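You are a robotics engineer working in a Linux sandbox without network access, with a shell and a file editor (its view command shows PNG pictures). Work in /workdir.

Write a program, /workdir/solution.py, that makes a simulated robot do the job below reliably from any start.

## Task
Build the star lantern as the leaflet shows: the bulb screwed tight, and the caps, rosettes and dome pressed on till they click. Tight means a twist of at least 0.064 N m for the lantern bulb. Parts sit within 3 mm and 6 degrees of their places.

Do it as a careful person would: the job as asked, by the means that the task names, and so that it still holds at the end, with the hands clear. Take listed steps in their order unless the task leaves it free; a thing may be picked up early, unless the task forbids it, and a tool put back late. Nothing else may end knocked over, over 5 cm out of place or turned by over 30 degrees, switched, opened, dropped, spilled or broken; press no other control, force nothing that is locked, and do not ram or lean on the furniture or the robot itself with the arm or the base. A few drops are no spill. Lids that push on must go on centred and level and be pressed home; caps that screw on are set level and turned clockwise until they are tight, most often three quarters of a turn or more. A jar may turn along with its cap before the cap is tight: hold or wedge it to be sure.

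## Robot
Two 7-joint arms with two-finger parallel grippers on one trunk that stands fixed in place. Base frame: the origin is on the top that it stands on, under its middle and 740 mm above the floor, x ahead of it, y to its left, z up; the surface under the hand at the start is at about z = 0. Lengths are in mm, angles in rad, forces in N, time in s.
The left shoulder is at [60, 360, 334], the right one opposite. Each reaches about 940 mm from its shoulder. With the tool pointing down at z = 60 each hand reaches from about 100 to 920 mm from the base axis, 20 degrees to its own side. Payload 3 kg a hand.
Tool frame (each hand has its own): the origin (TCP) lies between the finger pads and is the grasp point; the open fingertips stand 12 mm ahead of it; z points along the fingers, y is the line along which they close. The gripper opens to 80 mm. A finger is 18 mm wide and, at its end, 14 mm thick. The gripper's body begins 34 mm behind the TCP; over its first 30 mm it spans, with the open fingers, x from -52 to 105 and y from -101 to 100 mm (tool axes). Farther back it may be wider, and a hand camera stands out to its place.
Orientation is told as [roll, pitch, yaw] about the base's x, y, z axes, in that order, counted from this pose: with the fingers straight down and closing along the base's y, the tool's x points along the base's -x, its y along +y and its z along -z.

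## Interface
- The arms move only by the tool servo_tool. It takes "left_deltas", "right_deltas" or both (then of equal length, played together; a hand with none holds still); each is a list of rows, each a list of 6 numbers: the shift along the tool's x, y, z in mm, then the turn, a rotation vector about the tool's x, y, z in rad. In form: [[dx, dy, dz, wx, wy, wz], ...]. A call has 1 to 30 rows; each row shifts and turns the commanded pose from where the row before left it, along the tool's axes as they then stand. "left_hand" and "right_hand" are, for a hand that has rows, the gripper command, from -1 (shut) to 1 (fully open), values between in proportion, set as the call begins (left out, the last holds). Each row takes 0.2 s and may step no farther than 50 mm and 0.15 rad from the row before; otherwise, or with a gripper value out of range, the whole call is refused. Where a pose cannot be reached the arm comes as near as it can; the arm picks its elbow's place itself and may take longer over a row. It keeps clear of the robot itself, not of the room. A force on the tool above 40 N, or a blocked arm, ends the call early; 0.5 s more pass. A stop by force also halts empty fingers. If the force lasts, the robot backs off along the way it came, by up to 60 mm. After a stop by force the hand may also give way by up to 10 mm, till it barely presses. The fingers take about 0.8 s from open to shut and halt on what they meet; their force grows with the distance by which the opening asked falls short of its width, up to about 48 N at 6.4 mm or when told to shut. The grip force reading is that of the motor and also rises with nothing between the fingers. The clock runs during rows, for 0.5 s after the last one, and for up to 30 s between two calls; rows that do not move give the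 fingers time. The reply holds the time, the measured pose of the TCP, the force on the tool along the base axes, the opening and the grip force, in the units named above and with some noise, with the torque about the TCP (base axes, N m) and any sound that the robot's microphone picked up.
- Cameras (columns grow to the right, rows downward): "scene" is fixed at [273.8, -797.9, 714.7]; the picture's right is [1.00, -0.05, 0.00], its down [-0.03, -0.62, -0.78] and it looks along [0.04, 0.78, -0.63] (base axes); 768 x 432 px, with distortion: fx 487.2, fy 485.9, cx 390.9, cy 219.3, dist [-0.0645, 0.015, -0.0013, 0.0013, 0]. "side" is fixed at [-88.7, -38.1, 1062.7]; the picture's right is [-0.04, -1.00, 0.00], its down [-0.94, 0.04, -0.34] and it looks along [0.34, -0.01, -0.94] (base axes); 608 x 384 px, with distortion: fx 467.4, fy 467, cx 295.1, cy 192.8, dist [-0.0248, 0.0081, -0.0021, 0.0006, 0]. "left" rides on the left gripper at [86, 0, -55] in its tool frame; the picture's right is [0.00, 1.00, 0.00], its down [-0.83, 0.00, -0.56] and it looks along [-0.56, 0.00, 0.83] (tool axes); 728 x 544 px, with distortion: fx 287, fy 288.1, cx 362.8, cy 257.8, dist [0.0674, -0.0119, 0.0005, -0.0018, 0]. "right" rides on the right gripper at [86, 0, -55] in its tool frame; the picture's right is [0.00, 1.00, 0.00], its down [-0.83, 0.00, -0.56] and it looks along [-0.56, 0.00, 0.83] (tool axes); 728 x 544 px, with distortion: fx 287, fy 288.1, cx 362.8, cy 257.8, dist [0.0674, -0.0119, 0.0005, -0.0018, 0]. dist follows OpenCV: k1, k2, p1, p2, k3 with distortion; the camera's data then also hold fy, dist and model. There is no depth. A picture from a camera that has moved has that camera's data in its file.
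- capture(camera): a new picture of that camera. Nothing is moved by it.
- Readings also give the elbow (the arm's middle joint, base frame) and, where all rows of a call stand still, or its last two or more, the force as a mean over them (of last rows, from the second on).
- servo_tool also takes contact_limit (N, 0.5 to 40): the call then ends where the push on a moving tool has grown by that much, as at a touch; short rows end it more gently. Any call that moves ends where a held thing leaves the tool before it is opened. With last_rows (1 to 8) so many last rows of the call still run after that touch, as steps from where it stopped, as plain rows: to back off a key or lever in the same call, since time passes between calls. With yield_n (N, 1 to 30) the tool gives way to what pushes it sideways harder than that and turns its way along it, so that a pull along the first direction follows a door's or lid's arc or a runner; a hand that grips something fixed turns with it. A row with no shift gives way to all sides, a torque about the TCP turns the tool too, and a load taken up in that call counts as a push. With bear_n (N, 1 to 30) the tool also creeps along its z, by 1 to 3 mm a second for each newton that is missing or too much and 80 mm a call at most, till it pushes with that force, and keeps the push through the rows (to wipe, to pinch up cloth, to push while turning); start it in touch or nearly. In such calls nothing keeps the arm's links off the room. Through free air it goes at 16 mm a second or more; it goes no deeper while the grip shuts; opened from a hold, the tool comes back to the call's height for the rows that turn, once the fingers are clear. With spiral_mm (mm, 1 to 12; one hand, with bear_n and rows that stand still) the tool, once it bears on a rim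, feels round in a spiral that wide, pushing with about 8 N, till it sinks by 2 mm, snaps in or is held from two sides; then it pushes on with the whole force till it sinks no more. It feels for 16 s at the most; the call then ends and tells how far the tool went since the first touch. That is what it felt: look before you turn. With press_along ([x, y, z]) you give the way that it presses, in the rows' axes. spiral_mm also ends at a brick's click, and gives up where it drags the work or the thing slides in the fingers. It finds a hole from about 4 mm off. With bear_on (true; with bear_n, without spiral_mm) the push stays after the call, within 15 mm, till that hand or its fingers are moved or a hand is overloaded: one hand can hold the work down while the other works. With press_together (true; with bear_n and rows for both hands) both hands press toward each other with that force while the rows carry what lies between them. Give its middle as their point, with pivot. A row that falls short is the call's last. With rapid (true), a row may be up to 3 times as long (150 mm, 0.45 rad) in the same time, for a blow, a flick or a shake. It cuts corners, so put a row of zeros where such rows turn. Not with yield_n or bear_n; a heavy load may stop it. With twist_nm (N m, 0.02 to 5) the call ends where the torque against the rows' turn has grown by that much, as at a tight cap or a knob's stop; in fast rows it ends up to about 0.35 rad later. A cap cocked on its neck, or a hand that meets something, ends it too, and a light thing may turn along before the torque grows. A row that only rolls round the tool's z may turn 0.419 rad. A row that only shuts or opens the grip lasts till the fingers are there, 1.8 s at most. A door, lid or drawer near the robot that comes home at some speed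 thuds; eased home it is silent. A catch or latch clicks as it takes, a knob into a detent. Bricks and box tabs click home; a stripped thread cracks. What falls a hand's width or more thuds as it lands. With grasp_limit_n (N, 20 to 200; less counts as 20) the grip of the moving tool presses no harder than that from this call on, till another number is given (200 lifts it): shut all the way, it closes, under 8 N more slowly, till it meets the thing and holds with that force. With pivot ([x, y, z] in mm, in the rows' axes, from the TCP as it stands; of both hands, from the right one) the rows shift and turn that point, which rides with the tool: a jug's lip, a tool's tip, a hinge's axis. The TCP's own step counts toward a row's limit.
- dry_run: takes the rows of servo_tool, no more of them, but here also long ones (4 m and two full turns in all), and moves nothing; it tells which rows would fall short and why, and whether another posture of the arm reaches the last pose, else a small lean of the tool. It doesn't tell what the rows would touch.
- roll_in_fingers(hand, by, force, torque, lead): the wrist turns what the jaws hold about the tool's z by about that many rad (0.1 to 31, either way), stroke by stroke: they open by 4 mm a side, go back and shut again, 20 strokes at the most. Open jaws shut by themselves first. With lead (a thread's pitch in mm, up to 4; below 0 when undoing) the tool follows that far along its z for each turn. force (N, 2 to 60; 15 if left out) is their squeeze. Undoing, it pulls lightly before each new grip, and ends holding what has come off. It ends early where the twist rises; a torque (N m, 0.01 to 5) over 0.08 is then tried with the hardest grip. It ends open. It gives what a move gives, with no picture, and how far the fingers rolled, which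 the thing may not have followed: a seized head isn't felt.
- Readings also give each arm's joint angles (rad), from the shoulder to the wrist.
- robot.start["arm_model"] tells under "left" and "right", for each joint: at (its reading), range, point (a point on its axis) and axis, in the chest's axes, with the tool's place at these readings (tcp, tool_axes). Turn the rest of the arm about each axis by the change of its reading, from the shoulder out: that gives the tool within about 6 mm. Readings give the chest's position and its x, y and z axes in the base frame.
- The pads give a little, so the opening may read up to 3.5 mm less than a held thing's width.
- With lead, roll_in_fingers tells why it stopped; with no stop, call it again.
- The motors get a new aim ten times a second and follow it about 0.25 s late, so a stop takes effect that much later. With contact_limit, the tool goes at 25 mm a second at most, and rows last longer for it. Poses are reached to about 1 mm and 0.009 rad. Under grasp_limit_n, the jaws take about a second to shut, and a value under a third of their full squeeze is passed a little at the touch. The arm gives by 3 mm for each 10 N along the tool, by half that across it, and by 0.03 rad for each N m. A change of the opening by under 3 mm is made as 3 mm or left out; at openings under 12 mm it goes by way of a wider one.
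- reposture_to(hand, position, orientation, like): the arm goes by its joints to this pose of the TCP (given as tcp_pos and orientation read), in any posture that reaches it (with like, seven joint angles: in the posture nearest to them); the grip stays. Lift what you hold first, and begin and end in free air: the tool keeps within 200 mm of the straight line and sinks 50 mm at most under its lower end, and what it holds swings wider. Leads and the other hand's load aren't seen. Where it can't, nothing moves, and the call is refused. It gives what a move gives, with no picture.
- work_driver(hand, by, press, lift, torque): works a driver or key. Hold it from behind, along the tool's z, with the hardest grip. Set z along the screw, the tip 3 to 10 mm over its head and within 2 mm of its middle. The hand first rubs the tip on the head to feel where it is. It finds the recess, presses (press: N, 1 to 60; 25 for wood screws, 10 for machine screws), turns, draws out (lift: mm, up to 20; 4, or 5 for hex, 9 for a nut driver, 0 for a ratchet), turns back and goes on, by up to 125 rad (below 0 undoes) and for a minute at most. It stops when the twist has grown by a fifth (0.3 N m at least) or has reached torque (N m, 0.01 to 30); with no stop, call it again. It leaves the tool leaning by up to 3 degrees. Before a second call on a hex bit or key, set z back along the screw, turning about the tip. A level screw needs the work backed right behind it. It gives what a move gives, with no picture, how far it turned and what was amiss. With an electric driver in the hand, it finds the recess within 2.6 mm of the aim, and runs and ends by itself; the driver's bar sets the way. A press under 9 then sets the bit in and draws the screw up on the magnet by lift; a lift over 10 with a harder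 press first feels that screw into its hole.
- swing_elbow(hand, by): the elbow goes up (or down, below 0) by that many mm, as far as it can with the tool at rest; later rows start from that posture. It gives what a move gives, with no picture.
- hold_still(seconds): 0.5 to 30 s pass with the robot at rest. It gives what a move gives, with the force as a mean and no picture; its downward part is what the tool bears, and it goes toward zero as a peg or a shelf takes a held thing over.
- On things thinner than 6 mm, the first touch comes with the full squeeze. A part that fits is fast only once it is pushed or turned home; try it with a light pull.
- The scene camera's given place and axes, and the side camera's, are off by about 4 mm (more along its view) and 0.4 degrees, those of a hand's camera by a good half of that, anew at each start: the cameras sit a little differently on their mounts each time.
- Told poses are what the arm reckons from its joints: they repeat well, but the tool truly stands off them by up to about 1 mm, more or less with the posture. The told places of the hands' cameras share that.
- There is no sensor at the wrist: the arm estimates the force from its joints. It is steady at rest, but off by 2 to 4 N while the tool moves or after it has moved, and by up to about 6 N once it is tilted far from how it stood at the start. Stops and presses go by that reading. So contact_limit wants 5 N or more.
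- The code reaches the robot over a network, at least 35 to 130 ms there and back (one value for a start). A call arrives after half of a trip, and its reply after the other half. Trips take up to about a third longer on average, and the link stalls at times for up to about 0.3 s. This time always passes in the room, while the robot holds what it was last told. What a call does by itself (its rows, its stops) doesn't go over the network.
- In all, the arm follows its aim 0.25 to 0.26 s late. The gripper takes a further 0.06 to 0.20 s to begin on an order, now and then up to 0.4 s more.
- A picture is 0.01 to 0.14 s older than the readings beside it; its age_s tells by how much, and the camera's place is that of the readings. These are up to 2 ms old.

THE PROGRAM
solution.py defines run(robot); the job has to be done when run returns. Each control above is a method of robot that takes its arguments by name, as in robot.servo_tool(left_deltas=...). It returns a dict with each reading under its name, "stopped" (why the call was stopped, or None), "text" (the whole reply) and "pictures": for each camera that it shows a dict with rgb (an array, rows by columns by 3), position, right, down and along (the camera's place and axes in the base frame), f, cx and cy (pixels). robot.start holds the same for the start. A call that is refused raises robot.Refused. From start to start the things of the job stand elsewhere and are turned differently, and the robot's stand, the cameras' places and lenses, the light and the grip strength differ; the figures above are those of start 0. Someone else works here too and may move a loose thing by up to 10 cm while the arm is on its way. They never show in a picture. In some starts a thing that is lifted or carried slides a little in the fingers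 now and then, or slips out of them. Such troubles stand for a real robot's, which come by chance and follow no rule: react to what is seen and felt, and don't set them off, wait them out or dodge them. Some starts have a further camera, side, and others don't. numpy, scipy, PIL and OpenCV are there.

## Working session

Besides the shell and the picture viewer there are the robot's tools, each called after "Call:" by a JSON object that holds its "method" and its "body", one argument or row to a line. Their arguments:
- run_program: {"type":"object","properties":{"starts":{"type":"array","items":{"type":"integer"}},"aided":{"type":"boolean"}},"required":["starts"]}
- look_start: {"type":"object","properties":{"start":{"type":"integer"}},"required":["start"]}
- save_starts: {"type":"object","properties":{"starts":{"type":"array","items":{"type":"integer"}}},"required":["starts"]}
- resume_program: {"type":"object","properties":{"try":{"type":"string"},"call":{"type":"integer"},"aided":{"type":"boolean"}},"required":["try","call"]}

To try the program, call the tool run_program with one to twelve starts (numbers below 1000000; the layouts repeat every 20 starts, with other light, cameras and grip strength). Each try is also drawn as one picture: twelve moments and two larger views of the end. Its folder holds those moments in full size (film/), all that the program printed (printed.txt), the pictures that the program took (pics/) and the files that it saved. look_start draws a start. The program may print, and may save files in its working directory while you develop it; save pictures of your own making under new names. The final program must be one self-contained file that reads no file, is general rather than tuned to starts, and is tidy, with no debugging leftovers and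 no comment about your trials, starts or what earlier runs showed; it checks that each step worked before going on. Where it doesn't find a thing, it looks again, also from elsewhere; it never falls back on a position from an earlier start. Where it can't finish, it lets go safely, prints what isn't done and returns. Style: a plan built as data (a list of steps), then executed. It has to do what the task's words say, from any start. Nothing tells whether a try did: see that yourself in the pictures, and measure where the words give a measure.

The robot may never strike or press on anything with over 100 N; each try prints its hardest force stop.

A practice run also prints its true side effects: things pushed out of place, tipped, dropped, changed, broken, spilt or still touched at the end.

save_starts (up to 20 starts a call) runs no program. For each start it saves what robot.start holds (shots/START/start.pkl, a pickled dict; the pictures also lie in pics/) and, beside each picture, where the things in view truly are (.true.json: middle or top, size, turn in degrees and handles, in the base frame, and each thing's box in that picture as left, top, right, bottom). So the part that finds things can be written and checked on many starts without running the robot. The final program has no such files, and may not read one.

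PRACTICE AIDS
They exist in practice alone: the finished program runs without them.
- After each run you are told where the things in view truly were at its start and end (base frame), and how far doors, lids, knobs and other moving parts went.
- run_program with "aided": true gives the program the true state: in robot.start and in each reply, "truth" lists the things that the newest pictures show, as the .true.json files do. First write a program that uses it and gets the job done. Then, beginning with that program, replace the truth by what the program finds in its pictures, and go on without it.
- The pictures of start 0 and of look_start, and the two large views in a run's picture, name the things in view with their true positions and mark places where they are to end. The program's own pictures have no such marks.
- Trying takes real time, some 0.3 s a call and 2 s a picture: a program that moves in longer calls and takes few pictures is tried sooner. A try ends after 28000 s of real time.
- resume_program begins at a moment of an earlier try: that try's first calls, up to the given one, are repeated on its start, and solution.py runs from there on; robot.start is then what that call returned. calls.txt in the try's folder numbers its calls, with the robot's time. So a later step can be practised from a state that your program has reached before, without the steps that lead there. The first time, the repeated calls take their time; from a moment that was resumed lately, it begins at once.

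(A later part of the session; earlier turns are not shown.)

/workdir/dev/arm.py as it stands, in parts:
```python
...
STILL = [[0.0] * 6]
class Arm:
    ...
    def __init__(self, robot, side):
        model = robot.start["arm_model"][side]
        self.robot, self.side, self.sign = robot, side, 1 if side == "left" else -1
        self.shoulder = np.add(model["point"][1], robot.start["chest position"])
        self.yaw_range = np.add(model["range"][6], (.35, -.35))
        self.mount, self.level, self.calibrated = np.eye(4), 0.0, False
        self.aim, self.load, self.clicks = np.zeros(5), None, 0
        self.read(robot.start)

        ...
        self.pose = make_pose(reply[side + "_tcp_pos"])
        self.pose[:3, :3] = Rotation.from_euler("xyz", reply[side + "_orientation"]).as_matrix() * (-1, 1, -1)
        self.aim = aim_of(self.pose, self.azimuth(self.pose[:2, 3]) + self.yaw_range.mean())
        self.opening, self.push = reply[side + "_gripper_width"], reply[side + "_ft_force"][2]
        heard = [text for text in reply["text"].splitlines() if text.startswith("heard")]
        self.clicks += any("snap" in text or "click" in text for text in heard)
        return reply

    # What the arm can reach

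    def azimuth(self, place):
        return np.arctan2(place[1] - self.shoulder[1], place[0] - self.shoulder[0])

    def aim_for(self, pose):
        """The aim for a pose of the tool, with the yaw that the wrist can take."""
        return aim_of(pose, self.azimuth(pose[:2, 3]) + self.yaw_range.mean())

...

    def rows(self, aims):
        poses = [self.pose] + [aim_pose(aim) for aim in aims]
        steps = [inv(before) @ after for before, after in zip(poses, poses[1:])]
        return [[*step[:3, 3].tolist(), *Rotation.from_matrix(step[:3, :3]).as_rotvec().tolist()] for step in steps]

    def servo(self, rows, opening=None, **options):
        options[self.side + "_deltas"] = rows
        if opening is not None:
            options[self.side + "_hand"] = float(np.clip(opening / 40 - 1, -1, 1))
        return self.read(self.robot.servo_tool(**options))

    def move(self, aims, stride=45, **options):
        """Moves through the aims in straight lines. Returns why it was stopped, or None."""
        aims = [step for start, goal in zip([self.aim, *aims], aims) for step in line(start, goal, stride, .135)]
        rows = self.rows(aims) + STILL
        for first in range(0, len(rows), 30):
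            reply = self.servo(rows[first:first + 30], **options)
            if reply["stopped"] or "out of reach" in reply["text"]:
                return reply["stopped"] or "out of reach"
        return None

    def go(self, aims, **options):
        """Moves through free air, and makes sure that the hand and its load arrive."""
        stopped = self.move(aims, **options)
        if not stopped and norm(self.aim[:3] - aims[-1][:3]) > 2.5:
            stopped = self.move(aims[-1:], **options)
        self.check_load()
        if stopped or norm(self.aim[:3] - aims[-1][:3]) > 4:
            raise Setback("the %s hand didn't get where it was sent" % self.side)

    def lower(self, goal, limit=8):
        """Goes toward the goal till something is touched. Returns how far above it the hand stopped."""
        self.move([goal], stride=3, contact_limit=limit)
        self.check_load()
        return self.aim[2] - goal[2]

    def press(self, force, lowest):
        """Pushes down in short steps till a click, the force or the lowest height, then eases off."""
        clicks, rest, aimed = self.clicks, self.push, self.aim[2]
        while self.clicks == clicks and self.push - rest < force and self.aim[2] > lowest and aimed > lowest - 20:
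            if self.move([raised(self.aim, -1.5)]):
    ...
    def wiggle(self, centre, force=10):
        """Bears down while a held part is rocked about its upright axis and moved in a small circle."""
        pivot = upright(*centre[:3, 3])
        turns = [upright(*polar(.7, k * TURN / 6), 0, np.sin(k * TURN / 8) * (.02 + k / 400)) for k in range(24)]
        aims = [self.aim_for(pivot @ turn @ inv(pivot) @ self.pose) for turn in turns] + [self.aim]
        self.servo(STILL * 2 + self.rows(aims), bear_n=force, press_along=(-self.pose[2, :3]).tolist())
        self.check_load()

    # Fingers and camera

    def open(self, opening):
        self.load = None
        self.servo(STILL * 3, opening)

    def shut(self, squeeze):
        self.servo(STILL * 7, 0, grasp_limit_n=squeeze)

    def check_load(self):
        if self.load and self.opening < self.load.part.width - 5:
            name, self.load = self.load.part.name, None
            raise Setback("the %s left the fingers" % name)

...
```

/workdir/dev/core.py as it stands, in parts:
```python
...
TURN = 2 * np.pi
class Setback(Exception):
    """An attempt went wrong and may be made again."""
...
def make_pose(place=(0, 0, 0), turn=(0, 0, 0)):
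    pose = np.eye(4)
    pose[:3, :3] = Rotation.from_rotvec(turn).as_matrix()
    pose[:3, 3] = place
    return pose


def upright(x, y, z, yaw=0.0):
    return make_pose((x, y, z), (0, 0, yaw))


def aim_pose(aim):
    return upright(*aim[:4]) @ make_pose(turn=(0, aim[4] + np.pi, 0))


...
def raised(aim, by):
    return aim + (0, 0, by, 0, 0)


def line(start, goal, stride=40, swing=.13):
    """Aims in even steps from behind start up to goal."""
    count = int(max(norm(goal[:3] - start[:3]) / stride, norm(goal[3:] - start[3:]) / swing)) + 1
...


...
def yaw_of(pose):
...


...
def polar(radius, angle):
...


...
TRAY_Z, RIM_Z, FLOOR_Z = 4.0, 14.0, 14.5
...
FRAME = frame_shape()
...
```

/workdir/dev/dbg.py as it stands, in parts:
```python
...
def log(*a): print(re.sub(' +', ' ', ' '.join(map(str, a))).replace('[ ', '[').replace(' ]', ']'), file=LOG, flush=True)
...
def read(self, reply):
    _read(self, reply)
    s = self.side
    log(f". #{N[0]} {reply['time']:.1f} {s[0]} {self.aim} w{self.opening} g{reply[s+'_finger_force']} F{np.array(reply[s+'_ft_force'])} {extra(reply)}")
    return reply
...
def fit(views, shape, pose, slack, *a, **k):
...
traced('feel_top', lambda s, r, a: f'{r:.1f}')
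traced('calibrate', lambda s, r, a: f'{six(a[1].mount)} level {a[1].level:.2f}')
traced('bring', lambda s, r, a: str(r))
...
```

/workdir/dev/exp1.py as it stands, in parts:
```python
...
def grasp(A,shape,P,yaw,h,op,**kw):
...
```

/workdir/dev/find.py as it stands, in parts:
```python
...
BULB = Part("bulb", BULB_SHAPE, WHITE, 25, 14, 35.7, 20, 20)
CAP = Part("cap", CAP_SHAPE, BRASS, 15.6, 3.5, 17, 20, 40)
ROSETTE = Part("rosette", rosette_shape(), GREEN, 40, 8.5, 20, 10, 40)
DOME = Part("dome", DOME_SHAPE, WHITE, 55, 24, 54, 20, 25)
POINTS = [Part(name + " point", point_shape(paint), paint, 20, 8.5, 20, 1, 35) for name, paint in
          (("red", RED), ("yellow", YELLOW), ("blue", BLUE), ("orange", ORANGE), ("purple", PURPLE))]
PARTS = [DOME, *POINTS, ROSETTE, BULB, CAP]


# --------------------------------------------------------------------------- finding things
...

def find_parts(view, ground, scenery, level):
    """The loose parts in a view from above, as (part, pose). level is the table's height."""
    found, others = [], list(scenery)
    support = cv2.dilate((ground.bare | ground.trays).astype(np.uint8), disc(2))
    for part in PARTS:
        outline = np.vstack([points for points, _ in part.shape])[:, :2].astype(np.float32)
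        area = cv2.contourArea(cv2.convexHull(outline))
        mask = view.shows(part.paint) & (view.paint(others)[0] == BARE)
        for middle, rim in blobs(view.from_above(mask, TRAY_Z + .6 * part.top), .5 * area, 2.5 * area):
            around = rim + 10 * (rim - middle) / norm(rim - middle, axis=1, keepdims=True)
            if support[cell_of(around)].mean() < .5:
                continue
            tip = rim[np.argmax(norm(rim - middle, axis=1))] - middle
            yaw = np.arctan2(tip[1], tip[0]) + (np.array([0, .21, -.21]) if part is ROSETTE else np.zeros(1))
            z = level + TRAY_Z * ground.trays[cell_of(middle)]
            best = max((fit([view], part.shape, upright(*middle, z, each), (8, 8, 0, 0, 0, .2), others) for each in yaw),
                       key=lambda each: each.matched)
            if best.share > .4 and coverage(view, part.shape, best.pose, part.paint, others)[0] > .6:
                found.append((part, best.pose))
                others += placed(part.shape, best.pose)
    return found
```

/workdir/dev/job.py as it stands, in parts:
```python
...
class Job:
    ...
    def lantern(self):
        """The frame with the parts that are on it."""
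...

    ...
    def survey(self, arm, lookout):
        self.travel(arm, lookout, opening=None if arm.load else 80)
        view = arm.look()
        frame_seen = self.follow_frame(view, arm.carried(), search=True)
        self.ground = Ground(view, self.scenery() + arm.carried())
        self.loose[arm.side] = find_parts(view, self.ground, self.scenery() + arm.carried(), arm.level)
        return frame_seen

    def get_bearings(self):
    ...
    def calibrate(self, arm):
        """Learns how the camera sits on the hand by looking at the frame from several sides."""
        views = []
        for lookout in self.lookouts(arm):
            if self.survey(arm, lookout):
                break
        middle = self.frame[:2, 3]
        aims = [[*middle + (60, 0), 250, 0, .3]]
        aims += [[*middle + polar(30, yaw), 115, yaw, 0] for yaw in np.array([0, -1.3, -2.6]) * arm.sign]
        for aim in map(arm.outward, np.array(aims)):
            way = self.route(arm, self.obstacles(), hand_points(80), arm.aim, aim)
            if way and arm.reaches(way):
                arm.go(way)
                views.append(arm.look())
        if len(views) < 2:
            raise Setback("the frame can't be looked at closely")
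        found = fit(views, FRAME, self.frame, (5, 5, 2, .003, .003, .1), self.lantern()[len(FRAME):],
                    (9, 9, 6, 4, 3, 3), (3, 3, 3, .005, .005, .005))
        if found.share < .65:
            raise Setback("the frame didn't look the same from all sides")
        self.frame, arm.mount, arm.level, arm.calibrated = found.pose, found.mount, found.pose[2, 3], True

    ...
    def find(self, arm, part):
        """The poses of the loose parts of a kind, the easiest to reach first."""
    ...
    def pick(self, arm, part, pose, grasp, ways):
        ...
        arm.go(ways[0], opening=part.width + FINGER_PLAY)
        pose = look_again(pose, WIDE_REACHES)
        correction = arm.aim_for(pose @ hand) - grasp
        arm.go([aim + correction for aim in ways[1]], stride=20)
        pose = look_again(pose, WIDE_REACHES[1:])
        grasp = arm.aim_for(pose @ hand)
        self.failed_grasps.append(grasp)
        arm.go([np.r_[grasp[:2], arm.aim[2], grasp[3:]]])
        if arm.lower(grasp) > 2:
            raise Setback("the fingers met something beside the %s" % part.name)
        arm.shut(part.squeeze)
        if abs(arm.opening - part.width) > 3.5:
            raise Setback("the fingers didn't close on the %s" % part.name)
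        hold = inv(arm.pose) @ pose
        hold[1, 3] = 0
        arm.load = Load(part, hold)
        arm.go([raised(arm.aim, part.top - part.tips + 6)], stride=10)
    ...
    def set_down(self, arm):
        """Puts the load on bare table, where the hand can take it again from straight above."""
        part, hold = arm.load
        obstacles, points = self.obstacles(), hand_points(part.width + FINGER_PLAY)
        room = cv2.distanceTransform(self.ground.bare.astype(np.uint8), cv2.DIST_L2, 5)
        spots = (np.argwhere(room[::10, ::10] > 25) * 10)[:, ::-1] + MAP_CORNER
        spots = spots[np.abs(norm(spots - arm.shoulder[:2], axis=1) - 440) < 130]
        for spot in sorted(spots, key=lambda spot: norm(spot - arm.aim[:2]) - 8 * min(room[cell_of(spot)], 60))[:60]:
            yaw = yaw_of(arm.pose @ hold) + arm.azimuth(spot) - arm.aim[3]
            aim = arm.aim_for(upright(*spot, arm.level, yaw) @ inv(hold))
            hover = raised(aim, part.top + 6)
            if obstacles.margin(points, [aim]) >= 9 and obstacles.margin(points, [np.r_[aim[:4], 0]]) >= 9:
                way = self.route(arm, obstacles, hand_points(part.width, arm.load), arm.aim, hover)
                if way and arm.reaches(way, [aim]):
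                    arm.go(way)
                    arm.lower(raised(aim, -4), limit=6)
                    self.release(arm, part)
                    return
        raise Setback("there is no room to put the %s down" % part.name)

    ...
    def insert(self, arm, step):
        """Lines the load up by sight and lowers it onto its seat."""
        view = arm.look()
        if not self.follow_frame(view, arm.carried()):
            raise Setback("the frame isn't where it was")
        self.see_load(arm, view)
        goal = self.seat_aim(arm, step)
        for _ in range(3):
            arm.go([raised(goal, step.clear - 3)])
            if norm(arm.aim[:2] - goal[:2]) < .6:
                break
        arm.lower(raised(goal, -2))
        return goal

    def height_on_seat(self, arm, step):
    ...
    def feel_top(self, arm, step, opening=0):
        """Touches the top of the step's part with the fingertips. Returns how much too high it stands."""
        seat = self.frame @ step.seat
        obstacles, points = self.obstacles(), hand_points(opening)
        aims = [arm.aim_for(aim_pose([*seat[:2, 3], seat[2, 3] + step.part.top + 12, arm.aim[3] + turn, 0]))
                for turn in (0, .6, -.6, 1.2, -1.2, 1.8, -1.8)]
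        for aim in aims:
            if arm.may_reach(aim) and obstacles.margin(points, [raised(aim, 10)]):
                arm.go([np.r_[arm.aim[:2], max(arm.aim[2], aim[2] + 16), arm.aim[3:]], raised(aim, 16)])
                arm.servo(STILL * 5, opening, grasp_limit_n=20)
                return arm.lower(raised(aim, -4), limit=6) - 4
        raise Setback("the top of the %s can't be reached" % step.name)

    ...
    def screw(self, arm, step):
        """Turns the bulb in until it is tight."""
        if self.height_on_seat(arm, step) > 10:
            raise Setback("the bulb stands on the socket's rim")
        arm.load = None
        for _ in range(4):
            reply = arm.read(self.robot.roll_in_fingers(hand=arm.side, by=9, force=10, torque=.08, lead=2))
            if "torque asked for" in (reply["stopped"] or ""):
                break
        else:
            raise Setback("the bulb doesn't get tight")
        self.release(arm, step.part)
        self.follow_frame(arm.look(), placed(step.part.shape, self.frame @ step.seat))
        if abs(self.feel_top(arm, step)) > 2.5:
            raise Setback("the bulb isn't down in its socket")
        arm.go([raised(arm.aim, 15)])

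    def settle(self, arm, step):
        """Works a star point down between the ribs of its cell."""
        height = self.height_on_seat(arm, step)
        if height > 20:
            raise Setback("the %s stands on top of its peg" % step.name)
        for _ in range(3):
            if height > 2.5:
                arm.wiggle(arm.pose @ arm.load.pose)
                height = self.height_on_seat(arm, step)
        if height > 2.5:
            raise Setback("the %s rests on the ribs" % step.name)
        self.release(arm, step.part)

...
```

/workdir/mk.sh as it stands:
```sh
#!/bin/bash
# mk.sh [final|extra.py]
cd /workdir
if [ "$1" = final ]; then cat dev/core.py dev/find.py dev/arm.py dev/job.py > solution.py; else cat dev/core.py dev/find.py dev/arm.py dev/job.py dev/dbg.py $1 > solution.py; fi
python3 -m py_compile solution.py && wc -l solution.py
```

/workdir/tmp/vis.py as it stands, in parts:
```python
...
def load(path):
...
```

View /workdir/runs/010_start1/film.png

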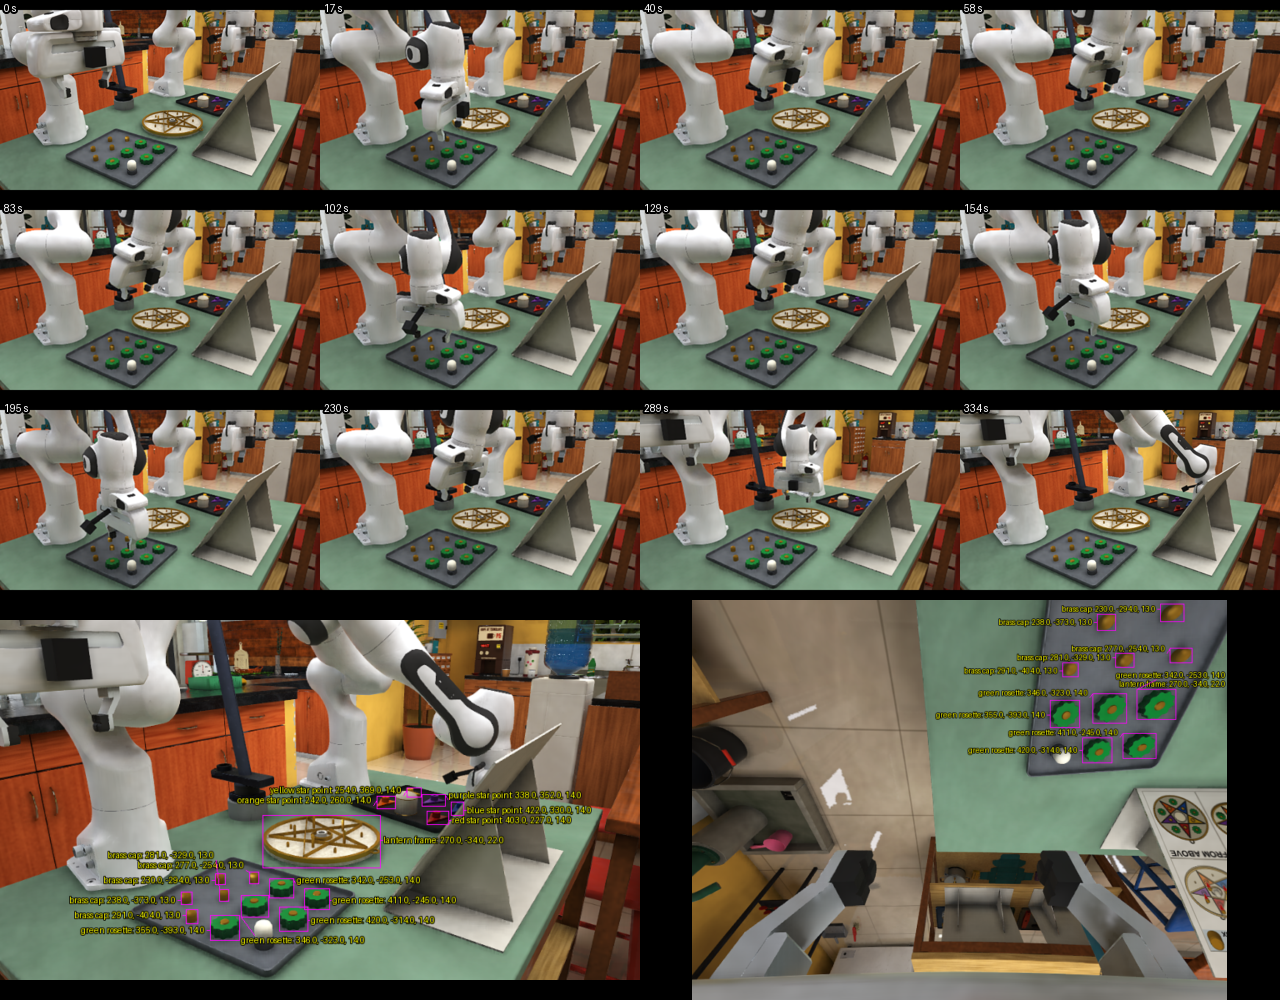

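```bash
cd /workdir && sed -n '3,5p' runs/010_start1/calls.txt | cut -c1-400
python3 - <<'E'
s=open('dev/arm.py').read()
a=s.index("        self.mount, self.level"); b=s.index("    # What the arm can reach")
s=s[:a]+'''        self.mount, self.calibrated, self.load, self.clicks = np.eye(4), False, None, 0
        self.read(robot.start)
        self.sent = self.pose.copy()

    def read(self, reply):
        side = self.side
        self.pose = make_pose(reply[side + "_tcp_pos"])
        self.pose[:3, :3] = Rotation.from_euler("xyz", reply[side + "_orientation"]).as_matrix() * (-1, 1, -1)
        self.opening, self.push = reply[side + "_gripper_width"], reply[side + "_ft_force"][2]
        heard = [text for text in reply["text"].splitlines() if text.startswith("heard")]
        self.clicks += any("snap" in text or "click" in text for text in heard)
        return reply

    @property
    def aim(self):
        """Where the hand was last sent."""
        return self.aim_for(self.sent)

    @property
    def z(self):
        return self.pose[2, 3]

'''+s[b:]
a=s.index("    def rows(self"); b=s.index("    # Fingers and camera")
s=s[:a]+'''    def rows(self, aims):
        """Rows that lead through the aims, rounded as the robot takes them."""
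        rows, pose = [], self.sent
        for aim in aims:
            step = inv(pose) @ aim_pose(aim)
            shift, turn = step[:3, 3].round(1), Rotation.from_matrix(step[:3, :3]).as_rotvec().round(3)
            rows.append([*shift.tolist(), *turn.tolist()])
            pose = pose @ make_pose(shift, turn)
        return rows

    def servo(self, rows, opening=None, **options):
        options[self.side + "_deltas"] = rows
        if opening is not None:
            options[self.side + "_hand"] = float(np.clip(opening / 40 - 1, -1, 1))
        for row in rows:
            self.sent = self.sent @ make_pose(row[:3], row[3:])
        reply = self.read(self.robot.servo_tool(**options))
        return reply["stopped"] or ("out of reach" if "out of reach" in reply["text"] else None)

    def catch_up(self):
        """Corrects the reckoned command by the measured pose: large differences fully, small ones in part."""
        shift = self.pose[:3, 3] - self.sent[:3, 3]
        turn = Rotation.from_matrix(self.sent[:3, :3].T @ self.pose[:3, :3]).as_rotvec()
        self.sent = self.sent @ make_pose(turn=turn * (1 if norm(turn) > .012 else .25))
        self.sent[:3, 3] += shift * np.where(np.abs(shift) > 1.5, 1, .25)

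    def move(self, aims, stride=45, **options):
        """Moves through the aims in straight lines. Returns why it was stopped, or None."""
        aims = [step for start, goal in zip([self.aim, *aims], aims) for step in line(start, goal, stride, .135)]
        rows, stopped = self.rows(aims) + STILL, None
        while rows and not stopped:
            stopped, rows = self.servo(rows[:30], **options), rows[30:]
        self.catch_up()
        return stopped

    def go(self, aims, **options):
        """Moves through free air, and makes sure that the hand and its load arrive."""
        stopped = self.move(aims, **options)
        if not stopped and norm(self.aim[:3] - aims[-1][:3]) > 1.5:
            stopped = self.move(aims[-1:], **options)
        self.check_load()
        if stopped or norm(self.aim[:3] - aims[-1][:3]) > 4:
            raise Setback("the %s hand didn't get where it was sent" % self.side)

    def lower(self, z, limit=8, stride=2.5):
        """Goes straight down to z or till something is touched. Returns how far above z the hand stopped."""
        if self.move([raised(self.aim, z - self.aim[2])], stride, contact_limit=limit):
            self.sent[2, 3] = self.z
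        self.check_load()
        return self.z - z

    def press(self, force, lowest):
        """Pushes down in short steps till a click, the force or the lowest height, then eases off."""
        clicks, most, stopped = self.clicks, self.push + force, None
        while not stopped and self.clicks == clicks and self.push < most and lowest < self.z < self.aim[2] + 16:
            stopped = self.servo(self.rows([raised(self.aim, -1.5)]) + STILL)
        if stopped:
            self.sent = self.pose.copy()
        else:
            self.move([raised(self.aim, self.z - self.aim[2])])

    def wiggle(self, force=10):
        """Bears down while the load is rocked about its axis and moved in a small circle."""
        pivot = upright(*(self.pose @ self.load.pose)[:3, 3])
        turns = [upright(*polar(.7, k * TURN / 6), 0, np.sin(k * TURN / 8) * (.02 + k / 400)) for k in range(24)]
        aims = [self.aim_for(pivot @ turn @ inv(pivot) @ self.sent) for turn in turns] + [self.aim]
        self.servo(STILL * 2 + self.rows(aims), bear_n=force, press_along=(-self.pose[2, :3]).tolist())
        self.catch_up()
        self.check_load()

    def roll(self, angle, torque):
        """Turns what stands between the fingers along its thread. True if the twist reached the torque."""
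        reply = self.read(self.robot.roll_in_fingers(hand=self.side, by=angle, force=10, torque=torque,
                                                     lead=float(np.sign(angle)) * BULB_LEAD))
        self.sent = self.pose.copy()
        return "torque asked for" in reply["text"]

'''+s[b:]
s=s.replace('''    def open(self, opening):
        self.load = None
        self.servo(STILL * 3, opening)

    def shut(self, squeeze):
        self.servo(STILL * 7, 0, grasp_limit_n=squeeze)
''','''    def open(self, opening):
        self.load = None
        self.servo(STILL * 3, opening)
        self.catch_up()

    def shut(self, squeeze):
        self.servo(STILL * 7, 0, grasp_limit_n=squeeze)
        self.catch_up()
''')
open('dev/arm.py','w').write(s)
s=open('dev/find.py').read()
s=s.replace("def find_parts(view, ground, scenery, level):","def find_parts(view, ground, scenery):").replace(" level is the table's height.","").replace("z = level + TRAY_Z","z = TRAY_Z").replace("55, 24, 54,","55, 24, 54.6,")
s=s.replace("PARTS = [DOME, *POINTS, ROSETTE, BULB, CAP]\n","PARTS = [DOME, *POINTS, ROSETTE, BULB, CAP]\nBULB_LEAD, BULB_TORQUE = 2, .08\n")
open('dev/find.py','w').write(s)
s=open('dev/job.py').read()
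s=s.replace(", arm.level)\n        return frame_seen",")\n        return frame_seen")
s=s.replace('''        found = fit(views, FRAME, self.frame, (5, 5, 2, .003, .003, .1), self.lantern()[len(FRAME):],
''','''        flat = upright(*middle, 0, yaw_of(self.frame))
        found = fit(views, FRAME, flat, (5, 5, 0, .003, .003, .1), self.lantern()[len(FRAME):],
''')
s=s.replace("self.frame, arm.mount, arm.level, arm.calibrated = found.pose, found.mount, found.pose[2, 3], True","self.frame, arm.mount, arm.calibrated = found.pose, found.mount, True")
s=s.replace("upright(*spot, arm.level, yaw)","upright(*spot, 0, yaw)")
s=s.replace("if arm.lower(grasp) > 2:","if arm.lower(grasp[2]) > 2:")
s=s.replace("arm.lower(raised(aim, -4), limit=6)\n                    self","arm.lower(aim[2] - 4, limit=6, stride=2)\n                    self")
s=s.replace("return arm.lower(raised(aim, -4), limit=6) - 4","return arm.lower(aim[2] - 4, limit=6, stride=1.5) - 4")
s=s.replace('''        for _ in range(3):
            arm.go([raised(goal, step.clear - 3)])
            if norm(arm.aim[:2] - goal[:2]) < .6:
                break
        arm.lower(raised(goal, -2))
        return goal
''','''        arm.go([raised(goal, step.clear)])
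        arm.lower(goal[2] - 2, stride=2)
''')
s=s.replace('''        arm.load = None
        for _ in range(4):
            reply = arm.read(self.robot.roll_in_fingers(hand=arm.side, by=9, force=10, torque=.08, lead=2))
            if "torque asked for" in (reply["stopped"] or ""):
                break
        else:
''','''        arm.open(step.part.width + 8)
        if not any(arm.roll(9, BULB_TORQUE) for _ in range(4)):
''')
s=s.replace("arm.wiggle(arm.pose @ arm.load.pose)","arm.wiggle()")
s=s.replace("seat[2, 3] + step.part.top + 12, arm.aim[3]","seat[2, 3] + step.part.top + 12.3, arm.aim[3]")
open('dev/job.py','w').write(s)
s=open('dev/dbg.py').read()
s=s.replace("{s[0]} {self.aim} w","{s[0]} {self.aim_for(self.pose)} w").replace(" level {a[1].level:.2f}","")
open('dev/dbg.py','w').write(s)
E
./mk.sh
```

```text
3 5.1 s servo_tool
4 6.1 s servo_tool
5 7.4 s servo_tool
1165 solution.py
```

Call:
{"method": "run_program", "body": {
  "starts": [1]
}}

```text
start 1: the program ran to its end; ended at 900 s after 540 calls; force stops 0; side effects: none; picture: runs/011_start1/film.png
truly, at the start (base frame, mm): lantern frame middle [331.0, -36.0, 22.0], turned -89.0 degrees; red star point middle [403.0, 227.0, 14.0], turned -91.0 degrees; yellow star point middle [253.0, 369.0, 14.0], turned -109.0 degrees; blue star point middle [422.0, 330.0, 14.0], turned -96.0 degrees; orange star point middle [242.0, 260.0, 14.0], turned -87.0 degrees; purple star point middle [337.0, 352.0, 14.0], turned -106.0 degrees; brass cap middle [277.0, -254.0, 13.0], turned -85.0 degrees; brass cap middle [230.0, -294.0, 13.0], turned -85.0 degrees; brass cap middle [281.0, -329.0, 13.0], turned -85.0 degrees; brass cap middle [238.0, -373.0, 13.0], turned -85.0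 degrees; brass cap middle [291.0, -404.0, 13.0], turned -85.0 degrees; green rosette middle [411.0, -245.0, 14.0], turned -85.0 degrees; green rosette middle [420.0, -314.0, 14.0], turned -68.0 degrees; green rosette middle [342.0, -253.0, 14.0], turned -51.0 degrees; green rosette middle [346.0, -323.0, 14.0], turned -34.0 degrees; green rosette middle [355.0, -393.0, 14.0], turned -17.0 degrees
truly, at the end (base frame, mm): lantern frame middle [330.0, -36.0, 22.0], turned -89.0 degrees; red star point middle [394.0, -34.0, 24.0], turned 1.0 degrees; yellow star point middle [343.0, 33.0, 24.0], turned 74.0 degrees; blue star point middle [262.0, 6.0, 24.0], turned 145.0 degrees; orange star point middle [263.0, -79.0, 24.0], turned -142.0 degrees; purple star point middle [344.0, -104.0, 24.0], turned -71.0 degrees; brass cap middle [379.0, -35.0, 43.0], turned -73.0 degrees; brass cap middle [275.0, -71.0, 43.0], turned -54.0 degrees; brass cap middle [274.0, -3.0, 43.0], turned -35.0 degrees; brass cap middle [340.0, -91.0, 43.0], turned -36.0 degrees; brass cap middle [338.0, 19.0, 43.0], turned -24.0 degrees; green rosette middle [390.0, 16.0, 24.0], turned -89.0 degrees; green rosette middle [293.0, 45.0, 24.0], turned 19.0 degrees; green rosette middle [621.0, -370.0, 10.0], turned -109.0 degrees; green rosette middle [346.0, -323.0, 14.0], turned -34.0 degrees; green rosette middle [355.0, -393.0, 14.0], turned -17.0 degrees
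yellow point: the yellow point stands on top of its peg
Not done: rosette 3, rosette 4, rosette 5, dome
```

```bash
cd /workdir && cat > lg.sh <<'E'
#!/bin/bash
# lg.sh run [from-regex] [to-regex] : condensed log
f=$(ls -d runs/$1*)/log.txt
awk -v a="$2" -v b="$3" 'a==""||$0~a{p=1} b!=""&&p&&$0~b{exit} p' $f | grep -v "^> \(survey\|choose_grasp\|height_on\|feel_top\|bring\|insert\)" | sed 's/ cpu[0-9.]*//;s/stopped in row [0-9]* ([a-z]* hand): //'
E
chmod +x lg.sh; ./lg.sh 011 "" "carry_out rosette 3" | grep -v "^\. .*F\[[^]]*\] *$" | grep -v "^< survey\|fit_frame\|look_again\|^< bring True\|^> pick\|^> click\|^> settle"| cut -c1-150
```

```text
> carry_out bulb
> calibrate
~ #23 calibrate [321.71 -36.07 -0. -0.03 0.02 1.18] d[1.08 0.4 -0. -0.03 0.02 0.14] n5180 s0.91
< calibrate [1.17 1.03 -1.79 -0.08 -0.09 -0.17]
< choose_grasp [423.28 -381.8 30. -0.08 -0.]
~ #37 see_load [320.71 -36.08 66.87 0. -0. 55.25] d[-0.23 -0.01 -0.52 0. -0. 0.] n14 s0.88
. #39 59.2 r [321.8 -36.5 46.3 0.96 -0.] w24.1 g16.4 F[-0.2 0.7 0.] TOUCH
> screw bulb
< height_on_seat [0.19 -0.55 6.12 -0.22 -0.02 -179.97]
. #42 104.2 r [321.5 -36.5 42.9 1.39 0.01] w38.2 g0.1 F[-1. 0.5 1.] fingers rolled: 9.006 | strokes: 5
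. #43 138.2 r [321.1 -36.9 40.3 -1.33 0.] w38.2 g0.1 F[0. -0.6 0.8] fingers rolled: 9.006 | strokes: 4
. #44 160.0 r [320.9 -37.1 39.1 2.19 -0.] w37.4 g0.0 F[-0.1 0.7 -0.2] fingers rolled: 0.559 | strokes: 2 | stopped: the twist at the wrist rose to the
. #50 170.2 r [320.5 -36.8 64.6 2.19 -0.01] w0.0 g10.7 F[-0.7 0.7 0.] TOUCH
< feel_top 2.4
> carry_out red point
> calibrate
~ #66 calibrate [320.42 -37.65 -0. -0.02 0.04 1.49] d[0.33 2.17 -0. -0.02 0.04 0.52] n5202 s0.92
< calibrate [0.49 -0.85 -0.36 -0.19 0.39 -0.46]
< choose_grasp [402.38 242.02 24.5 -2.53 -0.]
~ #80 see_load [380.6 -36.34 62.08 -0.07 -0.18 -52.45] d[0.04 -0.24 -1.05 0.02 -0.19 0.12] n34 s0.94
< height_on_seat [0.44 -0.32 -1.3 0.01 -0.1 0.23]
> carry_out blue point
< choose_grasp [424.01 344.44 24.5 0.84 -0.]
~ #99 see_load [276.62 -6.36 61.3 -0.11 -0.17 -70.88] d[1.9 0.05 -1.28 0.01 -0.19 -0.16] n44 s0.86
< height_on_seat [-0.66 0.3 -1.79 -0.14 0.02 -0.06]
> carry_out purple point
< choose_grasp [340.93 366.5 24.5 -1.54 -0.]
~ #118 see_load [341.68 -92.54 62.71 0.07 0.14 -52.97] d[0.48 -0.07 0.22 0. 0.15 -0.44] n43 s0.93
< height_on_seat [0.38 0.22 -1.02 -0.25 0.33 0.02]
> carry_out orange point
< choose_grasp None
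< choose_grasp [240.58 273.98 27.39 -0.57 0.52]
? dry left hand would fall short: row 7, 8, 9 (row 7: the arm would meet the robot's body; short by 6.0 mm and 0.0 rad; another posture of the arm
? dry left hand would fall short: row 8, 9 (row 8: the arm would meet the robot's body; short by 4.0 mm and 0.0 rad; another posture of the arm re
< choose_grasp [318.68 241.66 41.61 -0.3 0.21]
> set_down
. #141 313.9 l [270.5 130. 37.5 -0.83 0.2] w55.4 g22.6 F[0.6 -0.4 -0.7] TOUCH
< choose_grasp [240.74 273.83 27.39 -0.58 0.52]
~ #157 see_load [276.57 -74.46 62.74 -0.66 -0.66 -89.6] d[1.8 -0.11 -3.49 -0.01 -0.85 -1.03] n36 s0.90
< height_on_seat [0.25 -0.09 -1.85 -0.02 -0.2 -0.23]
> carry_out yellow point
< choose_grasp [256.82 383.59 27.39 -0.01 0.52]
< bring False
> set_down
. #176 365.6 l [349.6 489.8 25.2 0.42 0.52] w18.4 g31.1 F[2. -0.5 1.3] TOUCH
< choose_grasp [348.26 491.22 20.5 1.06 -0.]
~ #194 see_load [339.16 17.28 62.41 -0.3 -0.1 -142.68] d[1.95 0.08 -1.31 0. -0.24 -0.15] n35 s0.69
. #196 398.3 l [339.5 18.1 60.1 -2.49 0.] w18.5 g31.1 F[0. 0.3 -0.7] TOUCH
< height_on_seat [-0.5 -0.43 24.07 -0.07 0.07 0.07]
! SETBACK settle the yellow point stands on top of its peg
~ #203 see_load [339.36 18.48 64.15 -0.57 -0.22 -144.39] d[-0.18 0.14 -0.12 0.02 -0.46 -1.93] n40 s0.77
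. #205 416.3 l [338.5 18.2 42.9 -2.45 0.01] w18.5 g30.3 F[-1.5 0. 0.1] TOUCH
< height_on_seat [-0.72 0.4 6.58 0.17 0.06 0.06]
< height_on_seat [-0.17 -0.2 -1.95 -0.13 0.11 -0.29]
> carry_out cap 1
< choose_grasp [276.59 -254.46 21.11 0.51 0.21]
~ #227 see_load [378.61 -35.74 61.45 -0. 0.01 37.16] d[-0.18 0.03 -0.2 0. 0.01 0.] n6 s0.75
. #229 458.1 r [378.9 -35.5 52. 0.65 0.21] w14.8 g37.6 F[0. 0.4 1.6] TOUCH
< height_on_seat [-0.04 0.16 0.83 0.36 -0.02 18.24]
. #234 462.1 r [379.4 -35.7 50.5 0.65 0.21] w14.9 g38.9 F[-3.3 -1.4 16.2] heard: snap
> carry_out cap 2
< choose_grasp [289.46 -403.68 22. -0.08 0.38]
~ #251 see_load [337.47 18.89 61.9 0. -0. 55.19] d[0.06 0.01 0.02 0. -0. 0.] n5 s0.83
. #253 488.9 r [338.8 19.5 52.4 0.96 0.39] w14.9 g37.6 F[-0.9 1. 4.2] TOUCH
< height_on_seat [-0.03 -0.55 0.7 -0.09 0.24 35.98]
. #258 492.9 r [338.7 19.4 51. 0.96 0.39] w14.9 g37.8 F[-5.5 -3.4 18.3] heard: snap
> carry_out cap 3
< choose_grasp [279.42 -329.62 22. 0.1 0.38]
~ #275 see_load [271.87 -3.07 63.07 -0. 0. 54.9] d[0.03 0.04 -0.01 0. 0. -0.] n7 s0.88
. #277 520.7 r [273.7 -2.6 53.2 0.96 0.39] w14.9 g38.3 F[1.5 0.9 2.9] TOUCH
< height_on_seat [-0.09 0.16 0.92 0.09 0.27 -53.76]
. #283 525.7 r [273.9 -2.5 51.9 0.96 0.39] w14.9 g38.3 F[-0.2 -5.8 23.4] heard: snap
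> carry_out cap 4
< choose_grasp [229.27 -294.16 22.39 0.47 0.52]
~ #300 see_load [273.43 -70.87 63.21 -0.01 0.02 55.05] d[-0.41 0.02 -0.23 0. 0.03 0.] n8 s1.00
. #302 553.2 r [274.7 -70.8 54. 0.96 0.53] w14.8 g39.7 F[0.5 1.4 4.] TOUCH
< height_on_seat [-0.34 0.21 1.44 -0.04 -0.34 144.1]
. #307 557.2 r [275. -71. 52.2 0.96 0.53] w14.9 g40.4 F[-1.6 -2.3 21.4] heard: snap
> carry_out cap 5
< choose_grasp [237.03 -372.97 22.39 -0.2 0.52]
~ #324 see_load [339.17 -90.82 63.41 -0. 0.01 36.88] d[-0.01 0.03 -0.01 0. 0.01 -0.] n7 s0.88
. #326 584.0 r [340.2 -91.2 53.8 0.64 0.53] w14.8 g38.5 F[-1.2 -0.1 3.4] TOUCH
< height_on_seat [0.65 0.24 1.2 0.16 -0.59 -35.89]
. #331 588.0 r [340.2 -91.1 52.3 0.64 0.53] w14.8 g38.1 F[-5.5 -4.1 20.8] heard: snap
> carry_out rosette 1
< choose_grasp [410.79 -244.5 26.11 1.05 0.21]
~ #348 see_load [388.46 16.53 48.18 -0.12 0.26 55.51] d[0.6 0.26 -0.63 0.02 0.27 0.5] n72 s0.81
< height_on_seat [-0.4 -0.25 -0.19 -0.38 0.08 0.06]
. #352 616.5 r [390.1 15.9 36.7 0.95 0.21] w39.4 g39.4 F[1.2 0.2 7.6] heard: snap
> carry_out rosette 2
< choose_grasp [419.19 -314.3 24.5 0.02 -0.]
~ #370 see_load [291.27 46.43 47.19 -0.26 0.27 91.01] d[1.12 0.42 -0.44 0.01 0.33 0.02] n78 s0.86
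. #372 646.5 r [293.1 45.3 35.8 1.59 -0.] w39.1 g38.2 F[-1.4 0.6 1.4] TOUCH
< height_on_seat [0.38 0.03 0.21 0.25 -0.04 144.24]
. #376 649.5 r [293.2 45.5 34.6 1.59 -0.] w39.1 g38.4 F[-1.3 -1.4 9.6] heard: snap
```

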